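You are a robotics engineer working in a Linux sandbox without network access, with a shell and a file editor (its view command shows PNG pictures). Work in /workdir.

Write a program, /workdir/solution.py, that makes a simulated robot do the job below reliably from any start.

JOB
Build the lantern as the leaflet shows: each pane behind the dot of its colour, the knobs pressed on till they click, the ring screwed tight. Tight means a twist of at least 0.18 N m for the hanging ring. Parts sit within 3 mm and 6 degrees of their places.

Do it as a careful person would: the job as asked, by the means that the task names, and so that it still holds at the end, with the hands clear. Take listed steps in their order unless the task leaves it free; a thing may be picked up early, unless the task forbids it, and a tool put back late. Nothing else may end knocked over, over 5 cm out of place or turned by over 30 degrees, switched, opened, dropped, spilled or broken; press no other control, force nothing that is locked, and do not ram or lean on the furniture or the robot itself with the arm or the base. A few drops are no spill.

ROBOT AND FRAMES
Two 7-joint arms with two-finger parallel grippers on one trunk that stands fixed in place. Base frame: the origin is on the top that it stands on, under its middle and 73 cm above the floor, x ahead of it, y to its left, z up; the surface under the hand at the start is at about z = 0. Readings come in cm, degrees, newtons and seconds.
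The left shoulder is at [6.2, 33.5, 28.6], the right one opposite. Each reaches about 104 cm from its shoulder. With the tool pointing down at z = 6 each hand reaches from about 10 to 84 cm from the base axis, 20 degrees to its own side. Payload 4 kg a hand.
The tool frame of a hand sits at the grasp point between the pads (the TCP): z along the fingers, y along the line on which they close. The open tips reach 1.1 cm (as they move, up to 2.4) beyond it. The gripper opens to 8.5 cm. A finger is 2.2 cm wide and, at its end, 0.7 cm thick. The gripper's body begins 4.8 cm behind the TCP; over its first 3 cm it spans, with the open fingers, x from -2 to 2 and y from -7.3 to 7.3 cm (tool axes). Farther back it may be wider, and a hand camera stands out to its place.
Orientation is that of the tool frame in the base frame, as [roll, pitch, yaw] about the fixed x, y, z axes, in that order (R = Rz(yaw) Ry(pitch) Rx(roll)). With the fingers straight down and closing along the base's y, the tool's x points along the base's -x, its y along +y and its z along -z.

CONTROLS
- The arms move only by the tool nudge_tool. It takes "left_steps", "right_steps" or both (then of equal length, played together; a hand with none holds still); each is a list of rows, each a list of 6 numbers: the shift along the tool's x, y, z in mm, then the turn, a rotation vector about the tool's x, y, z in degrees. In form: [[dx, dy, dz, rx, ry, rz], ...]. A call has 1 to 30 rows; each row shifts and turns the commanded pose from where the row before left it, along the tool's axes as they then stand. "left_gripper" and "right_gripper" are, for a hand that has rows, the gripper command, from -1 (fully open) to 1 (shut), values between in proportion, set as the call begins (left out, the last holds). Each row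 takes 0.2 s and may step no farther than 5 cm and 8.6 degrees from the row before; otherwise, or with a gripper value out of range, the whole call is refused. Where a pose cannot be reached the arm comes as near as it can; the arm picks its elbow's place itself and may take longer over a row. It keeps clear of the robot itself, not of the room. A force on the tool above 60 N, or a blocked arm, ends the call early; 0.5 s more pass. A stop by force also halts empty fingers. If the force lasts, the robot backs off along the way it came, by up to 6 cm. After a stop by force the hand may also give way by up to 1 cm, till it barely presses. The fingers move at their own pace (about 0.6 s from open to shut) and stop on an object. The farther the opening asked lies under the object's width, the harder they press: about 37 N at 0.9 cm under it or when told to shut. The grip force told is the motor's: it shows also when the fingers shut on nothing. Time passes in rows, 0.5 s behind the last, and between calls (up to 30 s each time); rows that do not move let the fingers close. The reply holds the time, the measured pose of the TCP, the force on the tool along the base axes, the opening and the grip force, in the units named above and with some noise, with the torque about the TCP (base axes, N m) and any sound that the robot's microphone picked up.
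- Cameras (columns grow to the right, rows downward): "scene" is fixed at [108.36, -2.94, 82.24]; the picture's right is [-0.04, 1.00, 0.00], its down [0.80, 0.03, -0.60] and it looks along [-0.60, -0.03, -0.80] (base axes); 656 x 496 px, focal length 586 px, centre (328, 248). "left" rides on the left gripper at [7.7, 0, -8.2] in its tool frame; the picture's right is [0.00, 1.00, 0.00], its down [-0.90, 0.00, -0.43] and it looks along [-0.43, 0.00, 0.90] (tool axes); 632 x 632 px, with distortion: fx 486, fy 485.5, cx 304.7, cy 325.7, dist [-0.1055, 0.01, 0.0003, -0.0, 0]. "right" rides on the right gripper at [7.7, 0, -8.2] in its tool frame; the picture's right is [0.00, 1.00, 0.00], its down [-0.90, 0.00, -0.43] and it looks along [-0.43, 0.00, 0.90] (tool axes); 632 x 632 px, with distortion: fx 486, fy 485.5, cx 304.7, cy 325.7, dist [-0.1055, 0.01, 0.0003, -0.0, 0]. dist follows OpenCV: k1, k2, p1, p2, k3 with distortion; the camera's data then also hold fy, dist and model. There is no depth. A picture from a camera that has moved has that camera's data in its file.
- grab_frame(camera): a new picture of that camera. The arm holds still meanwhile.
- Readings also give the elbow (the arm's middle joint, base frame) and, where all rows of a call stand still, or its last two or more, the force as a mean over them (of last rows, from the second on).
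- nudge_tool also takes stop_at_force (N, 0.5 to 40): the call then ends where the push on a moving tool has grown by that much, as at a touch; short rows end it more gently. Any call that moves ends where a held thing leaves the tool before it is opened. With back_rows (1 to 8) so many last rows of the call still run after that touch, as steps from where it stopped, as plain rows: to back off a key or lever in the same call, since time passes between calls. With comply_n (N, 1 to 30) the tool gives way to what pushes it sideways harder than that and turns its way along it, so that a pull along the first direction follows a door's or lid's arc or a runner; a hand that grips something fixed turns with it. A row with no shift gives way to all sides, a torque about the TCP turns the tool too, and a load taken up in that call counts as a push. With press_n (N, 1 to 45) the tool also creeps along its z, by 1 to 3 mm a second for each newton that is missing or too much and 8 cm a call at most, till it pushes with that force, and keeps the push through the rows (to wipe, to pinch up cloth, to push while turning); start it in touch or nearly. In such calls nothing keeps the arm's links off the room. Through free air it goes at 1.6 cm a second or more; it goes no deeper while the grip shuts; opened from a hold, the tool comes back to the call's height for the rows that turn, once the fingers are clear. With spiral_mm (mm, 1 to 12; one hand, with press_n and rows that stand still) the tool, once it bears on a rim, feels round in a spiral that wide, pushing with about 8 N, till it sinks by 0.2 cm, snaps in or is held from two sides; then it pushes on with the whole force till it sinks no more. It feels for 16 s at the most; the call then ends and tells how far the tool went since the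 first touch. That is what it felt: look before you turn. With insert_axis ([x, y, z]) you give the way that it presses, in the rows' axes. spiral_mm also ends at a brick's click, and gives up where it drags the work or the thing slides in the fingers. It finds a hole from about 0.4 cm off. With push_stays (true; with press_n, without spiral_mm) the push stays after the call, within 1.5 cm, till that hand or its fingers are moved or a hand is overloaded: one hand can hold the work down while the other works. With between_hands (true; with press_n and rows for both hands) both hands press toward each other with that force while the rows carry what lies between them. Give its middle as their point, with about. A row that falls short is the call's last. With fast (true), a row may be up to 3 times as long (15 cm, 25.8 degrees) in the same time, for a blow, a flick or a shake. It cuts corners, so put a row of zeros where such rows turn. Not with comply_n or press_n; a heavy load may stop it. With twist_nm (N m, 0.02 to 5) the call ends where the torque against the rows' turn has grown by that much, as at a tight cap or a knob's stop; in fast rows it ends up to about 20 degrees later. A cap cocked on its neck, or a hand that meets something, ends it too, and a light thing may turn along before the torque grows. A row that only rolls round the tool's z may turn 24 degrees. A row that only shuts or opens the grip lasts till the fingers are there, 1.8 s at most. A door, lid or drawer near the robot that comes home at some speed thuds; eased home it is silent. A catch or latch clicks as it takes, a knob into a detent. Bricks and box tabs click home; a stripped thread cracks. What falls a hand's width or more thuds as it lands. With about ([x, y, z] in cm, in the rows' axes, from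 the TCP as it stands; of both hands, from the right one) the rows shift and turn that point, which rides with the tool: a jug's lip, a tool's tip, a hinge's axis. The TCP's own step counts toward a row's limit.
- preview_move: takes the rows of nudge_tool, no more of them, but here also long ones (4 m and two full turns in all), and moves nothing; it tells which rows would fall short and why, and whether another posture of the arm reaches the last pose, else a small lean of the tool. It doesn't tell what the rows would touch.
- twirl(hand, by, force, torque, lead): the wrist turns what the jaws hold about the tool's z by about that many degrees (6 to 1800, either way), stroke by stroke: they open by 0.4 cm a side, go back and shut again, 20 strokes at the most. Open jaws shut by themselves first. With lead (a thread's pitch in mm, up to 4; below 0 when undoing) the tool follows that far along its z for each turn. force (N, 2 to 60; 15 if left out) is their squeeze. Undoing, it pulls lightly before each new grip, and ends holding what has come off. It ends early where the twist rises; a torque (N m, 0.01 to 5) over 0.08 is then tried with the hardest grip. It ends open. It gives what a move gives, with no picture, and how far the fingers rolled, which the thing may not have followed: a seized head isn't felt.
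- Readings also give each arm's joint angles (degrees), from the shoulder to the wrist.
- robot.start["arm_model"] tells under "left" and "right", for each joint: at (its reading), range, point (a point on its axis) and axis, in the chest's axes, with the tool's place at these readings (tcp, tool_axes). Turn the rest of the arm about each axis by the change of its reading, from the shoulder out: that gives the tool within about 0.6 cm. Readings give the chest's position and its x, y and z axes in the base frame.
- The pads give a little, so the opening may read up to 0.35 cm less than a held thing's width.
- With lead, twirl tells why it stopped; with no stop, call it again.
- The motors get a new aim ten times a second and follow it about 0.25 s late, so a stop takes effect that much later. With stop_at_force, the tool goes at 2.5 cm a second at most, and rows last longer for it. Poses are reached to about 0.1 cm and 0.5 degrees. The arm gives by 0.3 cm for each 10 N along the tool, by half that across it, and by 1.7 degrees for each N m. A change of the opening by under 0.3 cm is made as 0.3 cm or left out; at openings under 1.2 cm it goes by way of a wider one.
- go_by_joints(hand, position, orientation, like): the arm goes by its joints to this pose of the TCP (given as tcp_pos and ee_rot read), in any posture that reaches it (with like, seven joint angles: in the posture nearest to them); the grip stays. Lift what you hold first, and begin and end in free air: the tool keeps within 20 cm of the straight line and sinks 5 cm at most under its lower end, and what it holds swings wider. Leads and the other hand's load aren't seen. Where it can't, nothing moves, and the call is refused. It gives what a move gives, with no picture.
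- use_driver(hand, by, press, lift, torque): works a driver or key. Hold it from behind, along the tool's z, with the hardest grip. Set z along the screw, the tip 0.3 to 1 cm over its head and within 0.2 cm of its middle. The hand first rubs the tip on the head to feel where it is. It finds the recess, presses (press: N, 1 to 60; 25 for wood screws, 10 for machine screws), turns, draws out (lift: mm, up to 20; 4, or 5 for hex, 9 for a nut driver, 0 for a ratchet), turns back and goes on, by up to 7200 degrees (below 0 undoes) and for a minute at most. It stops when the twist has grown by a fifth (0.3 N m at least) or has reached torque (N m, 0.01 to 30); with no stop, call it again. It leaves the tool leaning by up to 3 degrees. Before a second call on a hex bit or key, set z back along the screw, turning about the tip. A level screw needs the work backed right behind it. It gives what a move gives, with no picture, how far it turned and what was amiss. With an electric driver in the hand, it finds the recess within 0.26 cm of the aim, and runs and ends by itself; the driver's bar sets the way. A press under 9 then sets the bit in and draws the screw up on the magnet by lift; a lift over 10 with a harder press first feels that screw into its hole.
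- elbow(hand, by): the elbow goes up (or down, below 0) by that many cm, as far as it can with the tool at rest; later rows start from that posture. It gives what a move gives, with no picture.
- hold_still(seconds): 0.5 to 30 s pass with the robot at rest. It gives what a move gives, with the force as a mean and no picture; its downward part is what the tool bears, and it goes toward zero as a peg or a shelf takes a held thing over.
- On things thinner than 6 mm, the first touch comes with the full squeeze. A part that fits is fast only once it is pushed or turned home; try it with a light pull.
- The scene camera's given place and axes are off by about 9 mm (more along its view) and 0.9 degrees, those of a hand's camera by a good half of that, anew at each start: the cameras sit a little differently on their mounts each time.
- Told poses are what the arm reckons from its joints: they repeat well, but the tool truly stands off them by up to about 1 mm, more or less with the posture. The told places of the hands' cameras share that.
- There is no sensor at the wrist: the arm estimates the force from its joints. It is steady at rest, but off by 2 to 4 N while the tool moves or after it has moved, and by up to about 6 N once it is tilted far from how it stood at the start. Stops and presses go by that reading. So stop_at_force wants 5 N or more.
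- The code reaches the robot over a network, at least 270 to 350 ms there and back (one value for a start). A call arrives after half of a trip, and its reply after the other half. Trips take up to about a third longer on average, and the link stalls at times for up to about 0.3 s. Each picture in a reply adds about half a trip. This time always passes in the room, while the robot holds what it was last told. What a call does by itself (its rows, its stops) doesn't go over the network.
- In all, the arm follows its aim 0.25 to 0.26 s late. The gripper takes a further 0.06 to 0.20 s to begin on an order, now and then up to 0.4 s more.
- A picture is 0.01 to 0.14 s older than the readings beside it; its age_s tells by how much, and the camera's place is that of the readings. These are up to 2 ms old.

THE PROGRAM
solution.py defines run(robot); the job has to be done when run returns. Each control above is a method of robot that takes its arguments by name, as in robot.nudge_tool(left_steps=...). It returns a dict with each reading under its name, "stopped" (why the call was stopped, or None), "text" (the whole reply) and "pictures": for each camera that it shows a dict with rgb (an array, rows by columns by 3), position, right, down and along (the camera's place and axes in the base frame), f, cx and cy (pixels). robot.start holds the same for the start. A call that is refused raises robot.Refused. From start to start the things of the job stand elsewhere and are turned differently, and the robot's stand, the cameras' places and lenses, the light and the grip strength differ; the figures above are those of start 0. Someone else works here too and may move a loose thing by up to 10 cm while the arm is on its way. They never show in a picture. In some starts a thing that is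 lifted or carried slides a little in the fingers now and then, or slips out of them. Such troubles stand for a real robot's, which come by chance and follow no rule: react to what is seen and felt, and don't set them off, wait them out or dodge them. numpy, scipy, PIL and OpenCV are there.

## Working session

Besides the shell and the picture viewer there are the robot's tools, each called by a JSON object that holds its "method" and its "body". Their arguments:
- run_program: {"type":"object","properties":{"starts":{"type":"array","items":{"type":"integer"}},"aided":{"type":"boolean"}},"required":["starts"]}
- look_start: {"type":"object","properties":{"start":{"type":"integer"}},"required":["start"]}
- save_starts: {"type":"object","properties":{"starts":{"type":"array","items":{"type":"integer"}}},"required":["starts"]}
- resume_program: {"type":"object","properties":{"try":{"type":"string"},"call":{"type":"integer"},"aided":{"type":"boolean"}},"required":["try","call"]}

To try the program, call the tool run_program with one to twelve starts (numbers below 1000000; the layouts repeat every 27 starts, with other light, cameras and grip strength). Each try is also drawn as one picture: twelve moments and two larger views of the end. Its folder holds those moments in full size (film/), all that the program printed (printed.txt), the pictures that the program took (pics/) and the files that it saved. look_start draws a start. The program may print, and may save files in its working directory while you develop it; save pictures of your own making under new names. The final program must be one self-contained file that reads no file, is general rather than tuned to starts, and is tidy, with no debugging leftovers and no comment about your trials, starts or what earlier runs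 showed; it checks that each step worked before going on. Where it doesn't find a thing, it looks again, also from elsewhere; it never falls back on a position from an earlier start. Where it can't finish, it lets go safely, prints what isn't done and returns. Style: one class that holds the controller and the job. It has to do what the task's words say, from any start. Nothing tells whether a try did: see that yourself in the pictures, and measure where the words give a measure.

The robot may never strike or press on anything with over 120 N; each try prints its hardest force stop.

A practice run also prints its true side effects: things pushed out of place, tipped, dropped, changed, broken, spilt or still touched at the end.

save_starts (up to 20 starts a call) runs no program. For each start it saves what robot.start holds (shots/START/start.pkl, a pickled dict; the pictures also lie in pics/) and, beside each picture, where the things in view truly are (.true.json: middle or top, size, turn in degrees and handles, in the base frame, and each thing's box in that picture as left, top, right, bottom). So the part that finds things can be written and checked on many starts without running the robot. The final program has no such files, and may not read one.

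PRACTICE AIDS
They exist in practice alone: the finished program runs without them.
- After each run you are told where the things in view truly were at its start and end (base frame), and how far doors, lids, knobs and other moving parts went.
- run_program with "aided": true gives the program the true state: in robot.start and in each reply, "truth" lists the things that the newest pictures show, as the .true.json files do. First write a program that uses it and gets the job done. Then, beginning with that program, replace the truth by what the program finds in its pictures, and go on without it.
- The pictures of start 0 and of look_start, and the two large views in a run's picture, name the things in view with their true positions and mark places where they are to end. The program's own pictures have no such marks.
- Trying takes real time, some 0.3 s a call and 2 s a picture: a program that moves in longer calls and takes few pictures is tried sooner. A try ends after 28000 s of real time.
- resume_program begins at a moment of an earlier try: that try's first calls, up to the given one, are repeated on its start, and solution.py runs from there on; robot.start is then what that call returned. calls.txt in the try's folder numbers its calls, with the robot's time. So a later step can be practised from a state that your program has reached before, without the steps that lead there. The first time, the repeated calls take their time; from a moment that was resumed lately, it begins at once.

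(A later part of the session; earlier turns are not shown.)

{"method": "run_program", "body": {"starts": [64,80,54,58,59,60,62,65,68,72]}}

```text
start 64: the program ran to its end; ended at 4315 s after 1763 calls; force stops 0; side effects: none; picture: runs/019_start64/film.png
truly, at the start (base frame, cm): lantern frame middle [48.9, 6.5, 7.6], turned 51.0 degrees; lantern candlestick middle [32.7, 11.5, 4.6], turned -127.0 degrees; drip pan middle [39.6, 20.9, 1.4], turned 135.0 degrees; lantern candle middle [27.9, 13.2, 3.3], turned -129.0 degrees; red lantern pane middle [65.2, -19.0, 6.8], turned 135.0 degrees; yellow lantern pane middle [66.0, -28.0, 6.8], turned 135.0 degrees; green lantern pane middle [67.2, -12.7, 6.8], turned 135.0 degrees; blue lantern pane middle [72.3, -26.0, 6.8], turned 135.0 degrees; red lantern pane middle [57.0, -27.2, 6.8], turned 135.0 degrees; yellow lantern pane middle [74.2, -19.8, 6.8], turned 135.0 degrees; green lantern pane middle [59.0, -20.9, 6.8], turned 135.0 degrees; blue lantern pane middle [64.1, -34.2, 6.8], turned 135.0 degrees; lantern roof middle [15.3, 18.7, 5.0], turned 162.0 degrees; lantern crown middle [31.7, 25.3, 1.7], turned 148.0 degrees; smoke hood middle [20.1, 40.4, 0.6], turned -136.0 degrees; acorn knob middle [69.6, -6.7, 1.9], turned 135.0 degrees
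truly, at the end (base frame, cm): lantern frame middle [48.9, 6.5, 7.6], turned 52.0 degrees; yellow lantern pane middle [62.4, -24.4, 5.2], turned 37.0 degrees; green lantern pane middle [54.9, 4.9, 7.8], turned -106.0 degrees; yellow lantern pane middle [52.0, 1.1, 7.8], turned -151.0 degrees; blue lantern pane middle [60.7, -30.9, 5.2], turned 39.0 degrees; lantern roof middle [49.0, 6.5, 18.1], turned 52.0 degrees; lantern crown middle [49.1, 6.4, 18.8], turned -94.0 degrees; smoke hood middle [49.0, 6.5, 20.8], turned 162.0 degrees; acorn knob middle [49.9, -1.5, 15.3], turned -85.0 degrees; acorn knob middle [40.9, 5.6, 15.3], turned 142.0 degrees; acorn knob middle [48.0, 14.6, 15.3], turned 82.0 degrees; hanging ring middle [34.3, -3.5, 0.7], turned 141.0 degrees
[866] FAILED blue pane
[952] FAILED yellow pane
[1512] FAILED knob
[1760] FAILED ring
[1762] Not fitted: yellow pane, blue pane, knob, ring.

start 80: the program ran to its end; ended at 4569 s after 1731 calls; force stops 0; side effects: farol knob3 on the floor; picture: runs/019_start80/film.png
truly, at the start (base frame, cm): lantern frame middle [46.5, -2.0, 7.6], turned 19.0 degrees; lantern candlestick middle [40.9, 8.9, 2.5], turned 35.0 degrees; drip pan middle [41.2, 20.7, 1.4], turned -113.0 degrees; lantern candle middle [29.6, 14.1, 3.3], turned -166.0 degrees; red lantern pane middle [65.2, -19.0, 6.8], turned 135.0 degrees; yellow lantern pane middle [66.0, -28.0, 6.8], turned 135.0 degrees; green lantern pane middle [67.2, -12.7, 6.8], turned 135.0 degrees; blue lantern pane middle [72.3, -26.0, 6.8], turned 135.0 degrees; red lantern pane middle [57.0, -27.2, 6.8], turned 135.0 degrees; yellow lantern pane middle [74.2, -19.8, 6.8], turned 135.0 degrees; green lantern pane middle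 [59.0, -20.9, 6.8], turned 135.0 degrees; blue lantern pane middle [64.1, -34.2, 6.8], turned 135.0 degrees; lantern roof middle [14.4, 16.8, 5.0], turned -155.0 degrees; lantern crown middle [37.2, 27.3, 1.7], turned 133.0 degrees; smoke hood middle [21.9, 32.0, 1.4], turned -64.0 degrees; acorn knob middle [69.7, -6.7, 1.9], turned 135.0 degrees
truly, at the end (base frame, cm): lantern frame middle [46.6, -2.0, 7.6], turned 19.0 degrees; red lantern pane middle [51.2, 2.1, 7.8], turned -49.0 degrees; yellow lantern pane middle [67.9, -26.4, 6.8], turned 139.0 degrees; green lantern pane middle [73.3, -11.9, 1.0], turned 49.0 degrees; blue lantern pane middle [52.7, -2.4, 7.8], turned -94.0 degrees; blue lantern pane middle [68.3, -30.7, 7.9], turned 139.0 degrees; lantern roof middle [46.6, -2.0, 18.1], turned -72.0 degrees; lantern crown middle [46.6, -2.0, 18.8], turned 43.0 degrees; smoke hood middle [46.5, -2.0, 20.8], turned -160.0 degrees; acorn knob middle [43.0, -9.3, 15.3], turned -31.0 degrees; acorn knob middle [53.8, -5.6, 15.3], turned -159.0 degrees; acorn knob middle [39.3, 1.6, 15.3], turned 45.0 degrees; hanging ring middle [46.6, -2.0, 23.6], turned -114.0 degrees
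[871] FAILED green pane
[950] FAILED blue pane
[974] FAILED yellow pane
[1545] FAILED knob
[1731] Not fitted: green pane, yellow pane, blue pane, knob.

start 54: the program ran to its end; ended at 3869 s after 1446 calls; force stops 0; side effects: none; picture: runs/019_start54/film.png
truly, at the start (base frame, cm): lantern frame middle [43.0, -3.7, 7.6], turned -46.0 degrees; lantern candlestick middle [37.4, 12.7, 4.6], turned -47.0 degrees; drip pan middle [40.7, 22.2, 1.4], turned 143.0 degrees; lantern candle middle [25.4, 18.0, 3.3], turned 104.0 degrees; red lantern pane middle [65.2, -19.0, 6.8], turned 135.0 degrees; yellow lantern pane middle [66.0, -28.0, 6.8], turned 135.0 degrees; green lantern pane middle [67.2, -12.7, 6.8], turned 135.0 degrees; blue lantern pane middle [72.3, -26.0, 6.8], turned 135.0 degrees; red lantern pane middle [57.0, -27.2, 6.8], turned 135.0 degrees; yellow lantern pane middle [74.2, -19.8, 6.8], turned 135.0 degrees; green lantern pane middle [59.0, -20.9, 6.8], turned 135.0 degrees; blue lantern pane middle [64.1, -34.2, 6.8], turned 135.0 degrees; lantern roof middle [14.6, 12.1, 5.0], turned 45.0 degrees; lantern crown middle [31.5, 25.5, 1.7], turned -137.0 degrees; smoke hood middle [24.5, 31.1, 1.4], turned -92.0 degrees; acorn knob middle [69.6, -6.7, 1.9], turned 135.0 degrees
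truly, at the end (base frame, cm): lantern frame middle [43.1, -3.7, 7.6], turned -46.0 degrees; yellow lantern pane middle [63.2, -25.0, 5.2], turned 130.0 degrees; green lantern pane middle [53.3, 0.9, 2.2], turned -168.0 degrees; blue lantern pane middle [45.4, -9.4, 7.8], turned -158.0 degrees; red lantern pane middle [48.7, -6.1, 7.8], turned -113.0 degrees; yellow lantern pane middle [47.3, 13.9, 0.2], turned -138.0 degrees; green lantern pane middle [40.7, -9.4, 7.8], turned -23.0 degrees; lantern roof middle [43.1, -3.7, 18.1], turned -47.0 degrees; lantern crown middle [43.1, -3.8, 18.8], turned -33.0 degrees; smoke hood middle [43.1, -3.7, 20.8], turned -25.0 degrees; acorn knob middle [51.2, -3.8, 15.3], turned 136.0 degrees; acorn knob middle [35.0, -3.6, 15.3], turned -157.0 degrees; acorn knob middle [42.9, -11.8, 15.3], turned 156.0 degrees; acorn knob middle [43.2, 4.4, 15.3], turned 67.0 degrees; hanging ring middle [43.1, -3.7, 23.6], turned 161.0 degrees; lantern leaflet middle [25.6, -25.1, 13.3], turned 129.0 degrees
[912] FAILED green pane
[939] FAILED yellow pane
[1007] FAILED yellow pane
[1446] Not fitted: yellow pane, yellow pane, green pane.

start 58: the program ran to its end; ended at 3026 s after 1103 calls; force stops 0; side effects: none; picture: runs/019_start58/film.png
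truly, at the start (base frame, cm): lantern frame middle [52.4, -10.0, 7.6], turned 28.0 degrees; lantern candlestick middle [50.5, 9.4, 4.6], turned 153.0 degrees; drip pan middle [60.1, 9.7, 1.4], turned 93.0 degrees; lantern candle middle [45.4, 8.2, 3.3], turned 93.0 degrees; red lantern pane middle [47.7, -34.5, 6.8], turned 90.0 degrees; yellow lantern pane middle [41.9, -41.5, 6.8], turned 90.0 degrees; green lantern pane middle [53.5, -31.5, 6.8], turned 90.0 degrees; blue lantern pane middle [47.7, -44.5, 6.8], turned 90.0 degrees; red lantern pane middle [36.1, -34.5, 6.8], turned 90.0 degrees; yellow lantern pane middle [53.5, -41.5, 6.8], turned 90.0 degrees; green lantern pane middle [41.9, -31.5, 6.8], turned 90.0 degrees; blue lantern pane middle [36.1, -44.5, 6.8], turned 90.0 degrees; lantern roof middle [42.7, 31.7, 4.9], turned -81.0 degrees; lantern crown middle [57.7, 39.3, 0.9], turned -15.0 degrees; smoke hood middle [60.8, 19.7, 1.4], turned 68.0 degrees; acorn knob middle [59.5, -29.0, 1.9], turned 90.0 degrees
truly, at the end (base frame, cm): lantern frame middle [52.4, -10.0, 7.6], turned 29.0 degrees; yellow lantern pane middle [53.1, -16.2, 7.8], turned -174.0 degrees; green lantern pane middle [57.3, -13.9, 7.8], turned 51.0 degrees; blue lantern pane middle [58.5, -9.4, 7.8], turned 96.0 degrees; red lantern pane middle [36.1, -12.0, 0.2], turned -4.0 degrees; lantern roof middle [52.4, -10.0, 18.1], turned 28.0 degrees; lantern crown middle [52.4, -10.0, 18.8], turned -26.0 degrees; smoke hood middle [52.4, -9.9, 20.8], turned -107.0 degrees; acorn knob middle [50.1, -17.8, 15.3], turned 6.0 degrees; acorn knob middle [44.6, -7.7, 15.3], turned 143.0 degrees; acorn knob middle [60.2, -12.3, 15.3], turned -179.0 degrees; acorn knob middle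 [54.7, -2.3, 15.3], turned -23.0 degrees; hanging ring middle [52.4, -10.0, 23.6], turned 73.0 degrees; orange t-shirt middle [17.4, -55.8, 3.7], its own corners (two of the hem, then the upper outer ends) [[24.1, -55.6, 0.8], [18.5, -56.0, 0.8], [14.1, -46.3, 0.7], [22.9, -63.5, 0.7]], the middle of its top edge [7.1, -54.7, 0.8], 21% lying open; small wash basket middle [17.0, -54.8, 3.3], turned 90.0 degrees
[616] FAILED red pane
[1100] Not fitted: red pane.

start 59: the program ran to its end; ended at 3252 s after 1258 calls; force stops 0; side effects: none; picture: runs/019_start59/film.png
truly, at the start (base frame, cm): lantern frame middle [44.9, -10.7, 7.6], turned 63.0 degrees; lantern candlestick middle [45.4, 10.9, 4.6], turned -2.0 degrees; drip pan middle [56.8, 10.5, 1.4], turned 88.0 degrees; lantern candle middle [40.1, 12.5, 3.3], turned -42.0 degrees; red lantern pane middle [47.7, -34.5, 6.8], turned 90.0 degrees; yellow lantern pane middle [41.9, -41.5, 6.8], turned 90.0 degrees; green lantern pane middle [53.5, -31.5, 6.8], turned 90.0 degrees; blue lantern pane middle [47.7, -44.5, 6.8], turned 90.0 degrees; red lantern pane middle [36.1, -34.5, 6.8], turned 90.0 degrees; yellow lantern pane middle [53.5, -41.5, 6.8], turned 90.0 degrees; green lantern pane middle [41.9, -31.5, 6.8], turned 90.0 degrees; blue lantern pane middle [36.1, -44.5, 6.8], turned 90.0 degrees; lantern roof middle [38.4, 29.3, 5.0], turned -85.0 degrees; lantern crown middle [57.9, 39.3, 0.9], turned -41.0 degrees; smoke hood middle [54.7, 24.7, 1.4], turned 44.0 degrees; acorn knob middle [61.4, -27.3, 1.6], turned 108.0 degrees
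truly, at the end (base frame, cm): lantern frame middle [45.0, -10.8, 7.6], turned 63.0 degrees; yellow lantern pane middle [49.0, -15.5, 7.8], turned 40.0 degrees; green lantern pane middle [51.1, -11.3, 7.8], turned 85.0 degrees; blue lantern pane middle [40.3, -14.8, 7.8], turned 131.0 degrees; red lantern pane middle [43.7, -34.6, 3.2], turned 90.0 degrees; green lantern pane middle [38.7, -10.3, 7.8], turned 85.0 degrees; lantern roof middle [45.0, -10.8, 18.1], turned -28.0 degrees; lantern crown middle [45.0, -10.7, 18.8], turned -88.0 degrees; smoke hood middle [45.0, -10.8, 20.8], turned -177.0 degrees; acorn knob middle [42.5, -3.0, 15.3], turned 158.0 degrees; acorn knob middle [52.7, -8.3, 15.3], turned -173.0 degrees; acorn knob middle [47.4, -18.5, 15.3], turned -50.0 degrees; acorn knob middle [37.2, -13.2, 15.3], turned 85.0 degrees; hanging ring middle [45.0, -10.8, 23.6], turned -120.0 degrees; orange t-shirt middle [17.4, -55.8, 3.7], its own corners (two of the hem, then the upper outer ends) [[24.1, -55.6, 0.8], [18.5, -56.0, 0.8], [14.1, -46.3, 0.7], [22.9, -63.5, 0.7]], the middle of its top edge [7.1, -54.7, 0.8], 21% lying open; small wash basket middle [17.0, -54.8, 3.3], turned 90.0 degrees
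[742] FAILED red pane
[1258] Not fitted: red pane.

start 60: the program ran to its end; ended at 3714 s after 1370 calls; force stops 0; side effects: none; picture: runs/019_start60/film.png
truly, at the start (base frame, cm): lantern frame middle [46.5, -6.9, 7.6], turned 122.0 degrees; lantern candlestick middle [33.6, 15.8, 4.6], turned 10.0 degrees; drip pan middle [37.9, 21.1, 1.4], turned 135.0 degrees; lantern candle middle [33.4, 6.8, 1.0], turned -135.0 degrees; red lantern pane middle [64.9, -19.3, 6.8], turned 135.0 degrees; yellow lantern pane middle [65.8, -28.4, 6.8], turned 135.0 degrees; green lantern pane middle [66.9, -13.1, 6.8], turned 135.0 degrees; blue lantern pane middle [72.0, -26.4, 6.8], turned 135.0 degrees; red lantern pane middle [56.7, -27.5, 6.8], turned 135.0 degrees; yellow lantern pane middle [74.0, -20.1, 6.8], turned 135.0 degrees; green lantern pane middle [58.7, -21.3, 6.8], turned 135.0 degrees; blue lantern pane middle [63.8, -34.6, 6.8], turned 135.0 degrees; lantern roof middle [16.7, 20.1, 5.0], turned 25.0 degrees; lantern crown middle [31.8, 27.3, 1.7], turned 135.0 degrees; smoke hood middle [29.1, 34.6, 1.4], turned 133.0 degrees; acorn knob middle [69.4, -7.1, 1.9], turned 135.0 degrees
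truly, at the end (base frame, cm): lantern frame middle [46.9, -7.1, 7.6], turned 122.0 degrees; red lantern pane middle [68.4, -15.9, 7.9], turned 134.0 degrees; yellow lantern pane middle [53.0, -6.0, 7.8], turned -80.0 degrees; green lantern pane middle [68.4, -11.6, 6.8], turned 134.0 degrees; blue lantern pane middle [45.8, -1.0, 7.8], turned -170.0 degrees; green lantern pane middle [43.3, -12.1, 7.8], turned 144.0 degrees; blue lantern pane middle [47.9, -13.2, 7.8], turned 9.0 degrees; lantern roof middle [46.9, -7.1, 18.1], turned 122.0 degrees; lantern crown middle [46.9, -7.2, 18.8], turned -73.0 degrees; smoke hood middle [46.9, -7.2, 20.8], turned 8.0 degrees; acorn knob middle [54.8, -8.9, 15.3], turned -109.0 degrees; acorn knob middle [48.7, 0.8, 15.3], turned 99.0 degrees; acorn knob middle [45.1, -15.0, 15.3], turned 142.0 degrees; hanging ring middle [47.1, 11.8, 0.7], turned 84.0 degrees
[751] FAILED red pane
[770] FAILED green pane
[1368] FAILED ring
[1370] Not fitted: red pane, green pane, ring.

start 62: the program ran to its end; ended at 3060 s after 1073 calls; force stops 0; side effects: none; picture: runs/019_start62/film.png
truly, at the start (base frame, cm): lantern frame middle [47.1, -8.1, 7.6], turned 101.0 degrees; lantern candlestick middle [49.2, 10.4, 4.6], turned 114.0 degrees; drip pan middle [58.3, 13.7, 1.4], turned 91.0 degrees; lantern candle middle [44.5, 16.4, 3.3], turned 171.0 degrees; red lantern pane middle [47.7, -34.5, 6.8], turned 90.0 degrees; yellow lantern pane middle [41.9, -41.5, 6.8], turned 90.0 degrees; green lantern pane middle [53.5, -31.5, 6.8], turned 90.0 degrees; blue lantern pane middle [47.7, -44.5, 6.8], turned 90.0 degrees; red lantern pane middle [36.1, -34.5, 6.8], turned 90.0 degrees; yellow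 lantern pane middle [53.5, -41.5, 6.8], turned 90.0 degrees; green lantern pane middle [41.9, -31.5, 6.8], turned 90.0 degrees; blue lantern pane middle [36.1, -44.5, 6.8], turned 90.0 degrees; lantern roof middle [41.2, 34.2, 5.0], turned -35.0 degrees; lantern crown middle [59.7, 29.3, 1.7], turned -75.0 degrees; smoke hood middle [56.6, 37.5, 1.1], turned 170.0 degrees; acorn knob middle [59.5, -29.0, 1.9], turned 90.0 degrees
truly, at the end (base frame, cm): lantern frame middle [47.1, -8.1, 7.6], turned 101.0 degrees; red lantern pane middle [50.5, -13.2, 7.8], turned -146.0 degrees; blue lantern pane middle [45.9, -14.2, 7.8], turned -11.0 degrees; red lantern pane middle [60.5, 2.1, 0.2], turned -169.0 degrees; yellow lantern pane middle [53.2, -9.3, 7.8], turned 79.0 degrees; green lantern pane middle [41.9, -11.5, 7.8], turned 124.0 degrees; lantern roof middle [47.1, -8.1, 18.1], turned 11.0 degrees; lantern crown middle [47.2, -8.1, 18.8], turned 103.0 degrees; smoke hood middle [47.1, -8.1, 20.8], turned -72.0 degrees; acorn knob middle [53.8, -12.6, 15.3], turned -141.0 degrees; acorn knob middle [42.6, -14.8, 15.3], turned 41.0 degrees; acorn knob middle [40.4, -3.6, 15.3], turned 124.0 degrees; acorn knob middle [51.6, -1.4, 15.3], turned -43.0 degrees; hanging ring middle [47.1, -8.1, 23.6], turned -106.0 degrees; orange t-shirt middle [15.1, -55.7, 3.7], its own corners (two of the hem, then the upper outer ends) [[21.8, -54.8, 0.8], [16.3, -55.8, 0.8], [10.8, -46.6, 0.7], [21.5, -62.8, 0.7]], the middle of its top edge [4.8, -55.8, 0.8], 21% lying open; small wash basket middle [14.7, -54.8, 3.3], turned 97.0 degrees
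[517] FAILED red pane
[1072] Not fitted: red pane.

start 65: the program ran to its end; ended at 4618 s after 1787 calls; force stops 0; side effects: farol ring on the floor; farol knob1 on the floor; picture: runs/019_start65/film.png
truly, at the start (base frame, cm): lantern frame middle [48.6, -1.0, 7.6], turned -19.0 degrees; lantern candlestick middle [32.8, 18.3, 4.6], turned 56.0 degrees; drip pan middle [41.5, 19.4, 1.4], turned 131.0 degrees; lantern candle middle [30.7, 9.2, 3.3], turned 131.0 degrees; red lantern pane middle [65.2, -19.0, 6.8], turned 135.0 degrees; yellow lantern pane middle [66.0, -28.0, 6.8], turned 135.0 degrees; green lantern pane middle [67.2, -12.7, 6.8], turned 135.0 degrees; blue lantern pane middle [72.3, -26.0, 6.8], turned 135.0 degrees; red lantern pane middle [57.0, -27.2, 6.8], turned 135.0 degrees; yellow lantern pane middle [74.2, -19.8, 6.8], turned 135.0 degrees; green lantern pane middle [59.0, -20.9, 6.8], turned 135.0 degrees; blue lantern pane middle [64.1, -34.2, 6.8], turned 135.0 degrees; lantern roof middle [18.5, 14.4, 5.0], turned -140.0 degrees; lantern crown middle [21.9, 40.5, 0.9], turned 95.0 degrees; smoke hood middle [27.0, 26.7, 1.4], turned 19.0 degrees; acorn knob middle [70.2, -5.3, 1.5], turned -159.0 degrees
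truly, at the end (base frame, cm): lantern frame middle [48.6, -0.9, 7.6], turned -19.0 degrees; lantern candlestick middle [48.6, -0.9, 5.6], turned -78.0 degrees; drip pan middle [48.6, -0.8, 7.7], turned 37.0 degrees; red lantern pane middle [54.7, -0.5, 7.8], turned -87.0 degrees; yellow lantern pane middle [65.8, -27.9, 3.4], turned 112.0 degrees; blue lantern pane middle [53.2, -5.1, 7.8], turned -132.0 degrees; yellow lantern pane middle [76.1, -45.0, 0.2], turned 33.0 degrees; green lantern pane middle [54.8, -16.9, 4.2], turned -45.0 degrees; blue lantern pane middle [44.0, 3.2, 7.8], turned -132.0 degrees; lantern roof middle [48.6, -1.0, 18.1], turned -19.0 degrees; lantern crown middle [48.6, -1.0, 18.8], turned 111.0 degrees; smoke hood middle [48.5, -1.1, 20.8], turned 84.0 degrees; acorn knob middle [55.9, 2.6, 15.3], turned 47.0 degrees; acorn knob middle [104.9, -3.4, -72.3], turned 76.0 degrees; acorn knob middle [52.1, -8.2, 15.3], turned -117.0 degrees; acorn knob middle [45.0, 6.3, 15.3], turned 114.0 degrees
[947] FAILED yellow pane
[968] FAILED yellow pane
[1056] FAILED green pane
[1319] FAILED knob
[1784] FAILED ring
[1785] Not fitted: yellow pane, yellow pane, green pane, knob, ring.

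start 68: the program ran to its end; ended at 4394 s after 1524 calls; force stops 0; side effects: none; picture: runs/019_start68/film.png
truly, at the start (base frame, cm): lantern frame middle [46.5, -1.4, 7.6], turned -14.0 degrees; lantern candlestick middle [33.4, 13.1, 4.6], turned -102.0 degrees; drip pan middle [39.1, 22.7, 1.4], turned 37.0 degrees; lantern candle middle [27.5, 7.7, 3.3], turned 162.0 degrees; red lantern pane middle [64.9, -18.2, 6.8], turned 137.0 degrees; yellow lantern pane middle [66.1, -27.2, 6.8], turned 137.0 degrees; green lantern pane middle [66.6, -11.9, 6.8], turned 137.0 degrees; blue lantern pane middle [72.3, -24.9, 6.8], turned 137.0 degrees; red lantern pane middle [57.0, -26.7, 6.8], turned 137.0 degrees; yellow lantern pane middle [74.0, -18.6, 6.8], turned 137.0 degrees; green lantern pane middle [58.8, -20.4, 6.8], turned 137.0 degrees; blue lantern pane middle [64.4, -33.5, 6.8], turned 137.0 degrees; lantern roof middle [13.4, 17.6, 5.0], turned 26.0 degrees; lantern crown middle [20.6, 38.7, 0.9], turned 149.0 degrees; smoke hood middle [26.0, 30.3, 1.4], turned -126.0 degrees; acorn knob middle [68.9, -5.7, 1.9], turned 137.0 degrees
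truly, at the end (base frame, cm): lantern frame middle [46.7, -1.7, 7.6], turned -12.0 degrees; red lantern pane middle [40.6, -2.8, 7.8], turned -79.0 degrees; yellow lantern pane middle [79.0, -43.0, 2.2], turned -136.0 degrees; green lantern pane middle [47.9, -7.7, 7.8], turned 11.0 degrees; blue lantern pane middle [41.6, 1.8, 7.8], turned 56.0 degrees; red lantern pane middle [52.8, -0.6, 7.8], turned -79.0 degrees; yellow lantern pane middle [50.2, 3.4, 7.8], turned -34.0 degrees; blue lantern pane middle [51.8, -5.2, 7.8], turned -124.0 degrees; lantern roof middle [46.8, -1.7, 18.1], turned -102.0 degrees; lantern crown middle [46.8, -1.7, 18.8], turned -147.0 degrees; smoke hood middle [46.7, -1.8, 20.8], turned -91.0 degrees; acorn knob middle [42.3, 5.1, 15.3], turned -7.0 degrees; acorn knob middle [71.2, -15.8, 0.7], turned 90.0 degrees; acorn knob middle [71.4, -12.6, 0.7], turned -163.0 degrees; acorn knob middle [50.6, -26.9, 0.7], turned 111.0 degrees; hanging ring middle [26.7, 4.1, 1.5], turned -166.0 degrees
[674] FAILED yellow pane
[1238] FAILED knob
[1266] FAILED knob
[1290] FAILED knob
[1521] FAILED ring
[1523] Not fitted: yellow pane, knob, knob, knob, ring.

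start 72: the program ran to its end; ended at 5054 s after 1788 calls; force stops 0; side effects: none; picture: runs/019_start72/film.png
truly, at the start (base frame, cm): lantern frame middle [44.8, -2.4, 7.6], turned 146.0 degrees; lantern candlestick middle [34.2, 14.6, 4.6], turned 135.0 degrees; drip pan middle [39.6, 20.9, 1.4], turned 135.0 degrees; lantern candle middle [27.7, 12.0, 3.3], turned -154.0 degrees; red lantern pane middle [64.7, -18.5, 6.8], turned 132.0 degrees; yellow lantern pane middle [65.0, -27.6, 6.8], turned 132.0 degrees; green lantern pane middle [67.0, -12.4, 6.8], turned 132.0 degrees; blue lantern pane middle [71.4, -25.9, 6.8], turned 132.0 degrees; red lantern pane middle [56.1, -26.3, 6.8], turned 132.0 degrees; yellow lantern pane middle [73.7, -19.8, 6.8], turned 132.0 degrees; green lantern pane middle [58.4, -20.2, 6.8], turned 132.0 degrees; blue lantern pane middle [62.7, -33.7, 6.8], turned 132.0 degrees; lantern roof middle [14.9, 18.6, 5.0], turned 89.0 degrees; lantern crown middle [32.7, 25.7, 1.7], turned -24.0 degrees; smoke hood middle [23.2, 37.0, 1.2], turned 137.0 degrees; acorn knob middle [69.8, -6.5, 1.9], turned 132.0 degrees
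truly, at the end (base frame, cm): lantern frame middle [44.8, -2.4, 7.6], turned 146.0 degrees; lantern candlestick middle [44.8, -2.3, 5.6], turned -31.0 degrees; drip pan middle [44.7, -2.3, 7.7], turned 1.0 degrees; red lantern pane middle [79.6, -41.5, 4.1], turned 45.0 degrees; yellow lantern pane middle [50.0, 1.0, 7.8], turned -57.0 degrees; green lantern pane middle [22.3, 8.2, 1.4], turned 76.0 degrees; blue lantern pane middle [48.1, -7.5, 7.8], turned -147.0 degrees; lantern roof middle [44.7, -2.4, 18.1], turned 56.0 degrees; lantern crown middle [36.5, 21.0, 1.7], turned -12.0 degrees; smoke hood middle [23.2, 37.0, 1.2], turned 137.0 degrees; acorn knob middle [78.6, -25.0, 0.7], turned 43.0 degrees; acorn knob middle [80.2, -45.5, 5.5], turned 81.0 degrees; acorn knob middle [74.1, -39.5, 5.5], turned -134.0 degrees; hanging ring middle [53.1, -0.9, 13.3], turned 105.0 degrees; lantern roof board middle [26.2, 20.5, 1.0], turned 135.0 degrees; lantern leaflet middle [27.6, -25.3, 13.3], turned 130.0 degrees
[780] FAILED green pane
[821] FAILED red pane
[1573] FAILED knob
[1587] FAILED knob
[1664] FAILED knob
[1734] FAILED knob
[1780] FAILED crown
[1780] FAILED smoke hood
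[1783] FAILED ring
[1783] Not fitted: red pane, green pane, knob, knob, knob, knob, crown, smoke hood, rin
```

```bash
cd /workdir; ls; ls runs | tail -30; wc src/*.py; cat tmp/lg.sh; cat dev/x4.py
```

```text
dev
pics
runs
shots
solution.py
src
start0
tmp
014_start3
014_start4
014_start6
014_start7
014_start9
015_start27
015_start28
015_start29
015_start30
015_start33
015_start35
015_start36
015_start37
015_start39
015_start43
015_start51
015_start53
016_start28
017_start28
018_start28
019_start54
019_start58
019_start59
019_start60
019_start62
019_start64
019_start65
019_start68
019_start72
019_start80
  329  1912 14321 src/a_geometry.py
  335  2234 17237 src/b_vision.py
  119   645  5063 src/c_arm.py
  950  5762 51017 src/d_job.py
 1733 10553 87638 total
#!/bin/bash
# lg.sh run from to [grep]
awk -F'[][]' -v a=$2 -v b=$3 '$2>=a && $2<=b' /workdir/runs/$1*/log.txt | grep -v "so far" | grep -E "${4:-.}" | sed -E "s/'insert_axis': \[[^]]*\]//; s/nudge_tool/n/; s/go_by_joints \{[^}]*\}/GO/; s/'stop_at_force'/sf/; s/(_gripper': -?[01]\.[0-9]{2})[0-9]*/\1/; s/\[[0-9.]+s cpu.*//; s/ +/ /g; s/, / /g" | cut -c1-${W:-170}
QUIET = True
_take = LanternBuilder.take
def take(self, part, plan):
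    _take(self, part, plan)
    if any(part is p for p in DROPS):
        DROPS[:] = [p for p in DROPS if p is not part]
        goal = moved(self.aimed, [*RNG.uniform(-1.5, 1.5, 2), RNG.uniform(4, 10)])
        if strain(self.arm, goal) == math.inf: goal = raised(self.aimed, 4)
        self.move(between(self.aimed, goal, 0.5))
        self.play(rows_between(self.aimed, goal, 1.2), **{f'{self.hand}_gripper': float(1 - 2 * min(self.width + 0.7, 8.5) / OPEN)})
        self.aimed = self.tool
        self.jaws(0)
        raise RuntimeError(f'TEST DROP from {desc(self.tool @ self.load.hold)}')
LanternBuilder.take = take
def build(self):
    global DROPS, RNG
    RNG = np.random.default_rng(int(abs(self.frame.pose[0, 3] * 1000)))
    DROPS = [p for p in self.parts if RNG.random() < {'pane': 0.3, 'knob': 0.2, 'candlestick': 0.8, 'pan': 0.8, 'candle': 0.8}.get(p.kind.name.split()[-1], 0.5)]
    for step in range(2, 11):
        while waiting := [part for part in self.parts if not part.seat and self.seats_for(part, step) and part.tries < 8]:
            part = min(waiting, key=self.turn_of)
            if not self.fitted(self.seats_for(part, step)[0].host): break
            part.tries += 1
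            if not self.attempt(part.kind.name, self.install, part, step):
                self.attempt('letting go', self.let_go)
            if part.tries == 8 and not part.seat: print(f'FAILED {part.kind.name}')
LanternBuilder.build = build
```

```bash
cd /workdir; sed -n 1,330p src/d_job.py
```

```text
# ---------------------------------------------------------------- the job

TOUCH = 7.0
SURE = 0.5
ATTEMPTS = 14
WOUND = 140.0
SHOVE = 5.5
FINGER_TIP = grip(0.0, None, 0.0, 0.0, low=True)
LEANS = (0, 15, -15, 30, -30, 45, -45, 60, -60)
TROUBLES = (RuntimeError, ValueError, cv2.error)


class LanternBuilder:
    """Finds the parts, fits them in the leaflet's order and checks each one. A step that goes wrong
    raises RuntimeError and is begun again from a new look."""

    def __init__(self, robot):
        self.robot, self.reading = robot, robot.start
        self.arms = {hand: read_arm(robot.start, hand) for hand in HANDS}
        self.mounts = {camera: np.eye(4) for camera in (*HANDS, 'scene')}
        self.gains = {camera: np.full(3, 1 / 160, np.float32) for camera in self.mounts}
        self.hand = self.aimed = None
        self.table = SimpleNamespace(heights=np.full(GRID.shape[:2], 26.0))
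        self.lookouts = []
        self.frame = None
        self.parts, self.holders = [], []
        self.load = None
        self.clicked = False
        self.doubts = []

    # ------------------------------------------------------------ what is where

    @property
    def arm(self):
        return self.arms[self.hand]

    @property
    def tool(self):
        pose = shift(self.reading[f'{self.hand}_tcp_pos'])
        pose[:3, :3] = Rotation.from_euler('xyz', self.reading[f'{self.hand}_ee_rot'], degrees=True).as_matrix()
        return pose

    @property
    def width(self):
        return self.reading[f'{self.hand}_grip_width']

    @property
    def joints(self):
        return np.array(self.reading[f'{self.hand}_joint angles'])

    @property
    def anchor(self):
        """The part by which the lantern is found in pictures."""
        return (self.fitted(ROOF) or [self.frame])[0]

    def fitted(self, kind=None):
        """The frame and the parts that sit in it, or those of one kind."""
        things = [self.frame] * bool(self.frame) + [part for part in self.parts if part.seat]
        return [thing for thing in things if kind is None or thing.kind is kind]

    def screens(self, *but):
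        """The known things as (shape, pose) pairs."""
        if self.load:
            self.load.part.pose = self.tool @ self.load.hold
        things = [thing for thing in [self.frame, *self.parts] if thing and all(thing is not other for other in but)]
        return ([(thing.kind, thing.pose) for thing in things if thing.pose is not None]
                + [(HOLDER, pose) for pose in self.holders])

    def obstacles(self, but=None):
        """Points that cover the known things."""
        return np.vstack([np.zeros((0, 3))] + [carry(pose, thing.skin) for thing, pose in self.screens(but)])

    def lantern_top(self):
        return max((carry(thing.pose, thing.kind.corners)[:, 2].max() for thing in self.fitted()), default=PIN_TOP)

    def update_floor(self):
        """Tells the arms how high their links have to stay over each place."""
        heights, points = self.table.heights.astype(np.float32), self.obstacles()
        np.maximum.at(heights, cells(points), points[:, 2])
        for arm in self.arms.values():
            arm.floor = cv2.dilate(heights, disc(4.5)) + LINK_RADIUS

    def nearest_hands(self, point):
        return sorted(HANDS, key=lambda hand: np.linalg.norm(self.arms[hand].shoulder - point))

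    # ------------------------------------------------------------ moving

    def call(self, control, **arguments):
        try:
            self.reading = getattr(self.robot, control)(**arguments)
        except self.robot.Refused as refusal:
            raise RuntimeError(f'a move was refused: {refusal}') from refusal
        sounds = self.reading['text'].partition('heard')[2].partition('\n')[0]
        self.clicked |= 'snap' in sounds or 'click' in sounds
        return self.reading['stopped']

    def play(self, rows, **options):
        """Plays rows with the working hand; returns why they stopped early, if they did."""
        for first in range(0, len(rows), 30):
            if self.call('nudge_tool', **{f'{self.hand}_steps': rows[first:first + 30]}, **options):
                break
        return self.reading['stopped']

    def glide(self, goal, pace, **options):
        """Moves straight toward a pose, keeping track of where the hand is told to be; tells whether
        the move was stopped."""
        offset = goal[:3, 3] - self.aimed[:3, 3]
        stopped = self.play(rows_between(self.aimed, goal, pace), **options)
        if stopped:
            goal = between(self.aimed, goal, (self.tool - self.aimed)[:3, 3] @ offset / (offset @ offset + 1e-9))
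        astray = distance(goal, self.tool) > 0.4 or np.linalg.norm(difference(goal, self.tool)[1]) > 2
        self.aimed = self.tool if astray else goal
        return bool(stopped)

    def feel(self, goal, force=TOUCH, pace=0.5):
        """Moves straight toward a pose until something resists; tells whether something did."""
        return self.glide(goal, pace, stop_at_force=force)

    def move(self, goal, guarded=False):
        """Moves straight to a pose where nothing should be in the way."""
        if self.feel(goal, 10, 1.5) if guarded else self.glide(goal, 2.0):
            raise RuntimeError(f'a move was cut short: {self.reading["stopped"]}')

    def jaws(self, width):
        command = float(np.clip(1 - 2 * width / OPEN, -1, 1))
        self.play([STILL] * 3, **{f'{self.hand}_gripper': command})

    def carried(self):
        """The hand and its load as (shape, pose in the tool frame) pairs."""
        return [(gripper(self.width), np.eye(4))] + ([(self.load.part.kind, self.load.hold)] if self.load else [])

    def way_up(self, arm, tool, height, shapes):
        """Two poses that take shapes from a tool pose up to a height: straight up as far as the arm
        goes, then in toward the shoulder. None if it cannot."""
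        rise = max(0, height - min(carry(tool @ hold, thing.corners)[:, 2].min() for thing, hold in shapes))
        inward = -unit(wrist_from_shoulder(arm, tool) * [1, 1, 0])
        straight = (raised(tool, step) for step in np.linspace(rise, 0, math.ceil(rise / 2) + 1))
        pulled = (moved(tool, rise * Z + pull * inward) for pull in (0, 2, -2, 4, -4, 6, 8, 11, 14, 18, 23, 30))
        way = [next((pose for pose in poses if solve(arm, pose) is not None), None) for poses in (straight, pulled)]
        return None if way[1] is None else [tool if way[0] is None else way[0], way[1]]

    def is_clear(self, poses, shapes, points, margin):
        return all(gap(thing, pose @ hold, points) > margin and headroom(thing, pose @ hold, self.table.heights) > margin
                   for pose in poses for thing, hold in shapes)

    def route(self, goal):
        """The lowest ways up from here and from a goal between which the joints can swing freely."""
        shapes, points = self.carried(), self.obstacles(self.load and self.load.part)
        for height in np.arange(self.lantern_top() + 3, 45, 4):
            up, down = (self.way_up(self.arm, pose, height, shapes) for pose in (self.aimed, goal))
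            if up and down:
                ends = solve(self.arm, up[1]), solve(self.arm, down[1])
                swing = [forward(self.arm, joints) for joints in np.linspace(*ends, 16)]
                if (all(links_clear(self.arm, joints) for _, _, joints in swing)
                        and self.is_clear([tool for tool, _, _ in swing], shapes, points, 2.0)):
                    return up, down
        raise RuntimeError('there is no free way for the arm')

    def swing(self, goal, joints, halvings=3):
        """Goes to a pose by the joints; a swing that is refused as too wide is made in halves."""
        rotation = Rotation.from_matrix(goal[:3, :3]).as_euler('xyz', degrees=True)
        try:
            stopped = self.call('go_by_joints', hand=self.hand, position=goal[:3, 3].tolist(),
                                orientation=rotation.tolist(), like=joints.tolist())
        except RuntimeError:
            if not halvings:
                raise
            halfway = (self.joints + joints) / 2
            self.swing(forward(self.arm, halfway)[0], halfway, halvings - 1)
            self.swing(goal, joints, halvings - 1)
        else:
            self.aimed = self.tool if stopped else goal
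            if stopped:
                raise RuntimeError(f'a swing was cut short: {stopped}')

    def travel(self, goal, width=None):
        """Takes the hand over everything to a pose; width is the opening with which it comes down."""
        up, down = self.route(goal)
        for pose in up:
            if distance(self.tool, pose) > 0.5:
                self.move(pose)
        self.swing(down[1], solve(self.arm, down[1]))
        if width is not None:
            self.jaws(width)
        for pose in (down[0], goal):
            if distance(self.tool, pose) > 0.5:
                self.move(pose, guarded=True)

    def park(self):
        side = np.sign(self.arm.shoulder[1])
        place = self.arm.shoulder * [1, 1, 0] + 33 * heading(42 * side) + 40 * Z
        self.travel(pose_of(place, heading(42 * side - 90), -Z))

    def use(self, hand):
        """Makes this the working hand, with the other one out of its way."""
        if self.hand not in (hand, None):
            self.park()
        if self.hand != hand:
            self.hand = hand
            self.aimed = self.tool

    # ------------------------------------------------------------ looking

    def look(self, camera=None):
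        camera = camera or self.hand
        picture = self.robot.grab_frame(camera=camera)['pictures'][camera]
        colour = table_colour(picture['rgb'])
        if colour is not None:
            self.gains[camera] = TABLE_TINT / colour
        told = pose_of(picture['position'], np.array(picture['down'], float), picture['along'])
        return SimpleNamespace(
            name=camera, rgb=picture['rgb'], gain=self.gains[camera], told=told, camera=told @ self.mounts[camera],
            focus=np.array([picture['f'], picture.get('fy', picture['f'])]), maps={},
            centre=np.array([picture['cx'], picture['cy']]), distortion=picture.get('dist', [0] * 5),
            screens=[(gripper(self.width).front, self.tool)] if camera == self.hand else [])

    def shown(self, thing, tool):
        """The share of a thing that the hand's camera would see with the tool at a pose."""
        camera, points = tool @ CAMERA_MOUNT, carry(thing.pose, [point for _, point in thing.kind.core])
        rays, local = np.linspace(camera[:3, 3], points, 30), carry(inverse(camera), points)
        hidden = np.abs(local[:, :2]).max(axis=1) > 0.62 * local[:, 2]
        hidden |= np.any(rays[..., 2] < self.table.heights[cells(rays)] - 2, axis=0)
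        riders = [(gripper(self.width).front, np.eye(4))] + self.carried()[1:]
        others = self.screens(thing, self.load and self.load.part)
        for screen, pose in others + [(rider, tool @ hold) for rider, hold in riders]:
            hidden |= behind(screen.body, carry(inverse(pose), camera[:3, 3]), carry(inverse(pose), points))
        return 1 - hidden.mean()

    def look_at(self, target, span, slope=75, sides=(), part=None):
        """A picture of a point from about this far and this steeply, if possible looking toward one of
        sides and with nothing in front of the part that is there."""
        options, points = [], self.obstacles(self.load and self.load.part)
        for pitch, yaw in itertools.product((slope, slope - 15, slope + 15), range(0, 360, 20)):
            along = math.cos(math.radians(pitch)) * heading(yaw) - math.sin(math.radians(pitch)) * Z
            tool = pose_of(target - span * along, heading(yaw), along) @ inverse(CAMERA_MOUNT)
            cost = strain(self.arm, tool)
            if cost < math.inf and self.is_clear([tool], self.carried(), points, 2.5):
                swing = np.abs(solve(self.arm, tool) - self.joints).max()
                detour = min((angle(heading(yaw), heading(side)) + swing / 8 for side in sides), default=swing)
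                hidden = 1 - self.shown(part, tool) if part else 0
                options.append((cost + abs(pitch - slope) / 20 + detour / 90 + 3 * hidden, tool))
        if not options:
            return []
        self.travel(min(options, key=lambda option: option[0])[1])
        return [self.look()]

    def look_round(self, target, span, slope, sides, part=None):
        """Pictures of a point from several sides, counted from the shoulder's."""
        return [view for side in sides
                for view in self.look_at(target, span, slope, [bearing(target - self.arm.shoulder) + side], part)]

    def look_over_table(self):
        """Pictures of the whole table from above."""
        views = []
        for point in sorted(self.lookouts, key=lambda p: (self.nearest_hands(p)[0] != self.hand, abs(p[1]), p[0])):
            self.use(self.nearest_hands(point)[0])
            views += self.look_at(point, 46, 85)
        return views

    def calibrate(self):
        """Finds how the working hand's camera sits on its mount, from pictures of the frame."""
        for _ in range(3):
            middle = self.frame.pose[:3, 3] + 7 * Z
            views = (self.look_round(middle, 28, 85, (120,)) + self.look_round(middle, 36, 55, (60, 0, -60))
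                     + self.look_round(middle, 27, 70, (-120, 180)))
            found = [(view, *self.sight_frame(view)) for view in views]
            found = [(view, pose) for view, pose, quality in found if quality > SURE]
            if len(found) < 4:
                self.find_frame(self.look_over_table())
                continue
            base = levelled(found[-1][1], 0)
            matches = [match_edges(view, FRAME, pose, 0.1, []) for view, pose in found]

            def errors(values):
                mount, pose = shift(values[:3]) @ turn(values[3:6]), moved(base, values[6:9], values[9:])
                return [misfit(match, pose, match.view.told @ mount) for match in matches]

            values = np.zeros(12)
            for scale in (50, 10, 3, 1.5):
                values = robust_fit(lambda v: np.concatenate(errors(v)), np.concatenate([m.weight for m in matches]),
                                    values, (0.6, 0.6, 0.6, 0.6, 0.6, 0.6, 2, 2, 0.03, 0.1, 0.1, 5), scale)
            self.frame.pose = levelled(moved(base, values[6:9], values[9:]), 0)
            if all(np.average(np.abs(e), weights=m.weight) < 2.0 for e, m in zip(errors(values), matches)):
                self.mounts[self.hand] = shift(values[:3]) @ turn(values[3:6])
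                return views
        raise RuntimeError(f'the {self.hand} camera could not be calibrated')

    def sight_frame(self, view):
        """The frame's pose as a single picture of a camera that may sit askew shows it."""
        grid = window(self.frame.pose[:3, 3], 15) if self.frame else GRID
        poses = guesses(layers([view], grid, []), grid, FRAME, self.table.top[cells(grid)], (0.0,))[:3]
        pose, quality = max((fit([view], FRAME, pose, (1, 1, 1, 1, 1, 5), []) for pose in poses),
                            key=lambda found: found[1], default=(None, 0.0))
        return (nearest_alike(FRAME, pose, self.frame.pose) if self.frame and quality else pose), quality

    def find_frame(self, views):
        self.frame = None
        pose, quality = max(map(self.sight_frame, views), key=lambda found: found[1], default=(None, 0.0))
        if quality < SURE:
            raise RuntimeError('the frame is nowhere to be seen')
        self.frame = SimpleNamespace(kind=FRAME, pose=levelled(pose, 0), seat=None, sure=True)

    def spot(self, part, views, grid):
        """Looks for a loose part in pictures; tells whether it shows."""
        region = (self.table.top & (self.table.heights < 2))[cells(grid)]
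        pose, quality = detect(views, part.kind, grid, region, self.screens(part)) if views else (None, 0.0)
        part.sure = quality > SURE
        if part.sure:
            part.pose = pose
            self.holders += [pose] * (part.kind in PANES.values() and stands(pose))
        return part.sure

    def survey(self):
        """Maps the table, calibrates both hand cameras and finds the frame and the parts."""
        self.update_floor()
        for hand in HANDS:
            self.use(hand)
        self.park()
        views = [self.look('scene')]
        self.table.top = chart(views, []).top
        lattice = [np.array([x, y, 0.0]) for x in range(20, 90, 20) for y in range(-50, 50, 20)]
        self.lookouts = [point for point in lattice if self.table.top[cells(point)]]
        views += self.look_over_table()
        self.find_frame(views[1:])
        self.table = chart(views, self.screens())
        self.update_floor()
        for hand in (self.hand, OTHER[self.hand]):
            self.use(hand)
```

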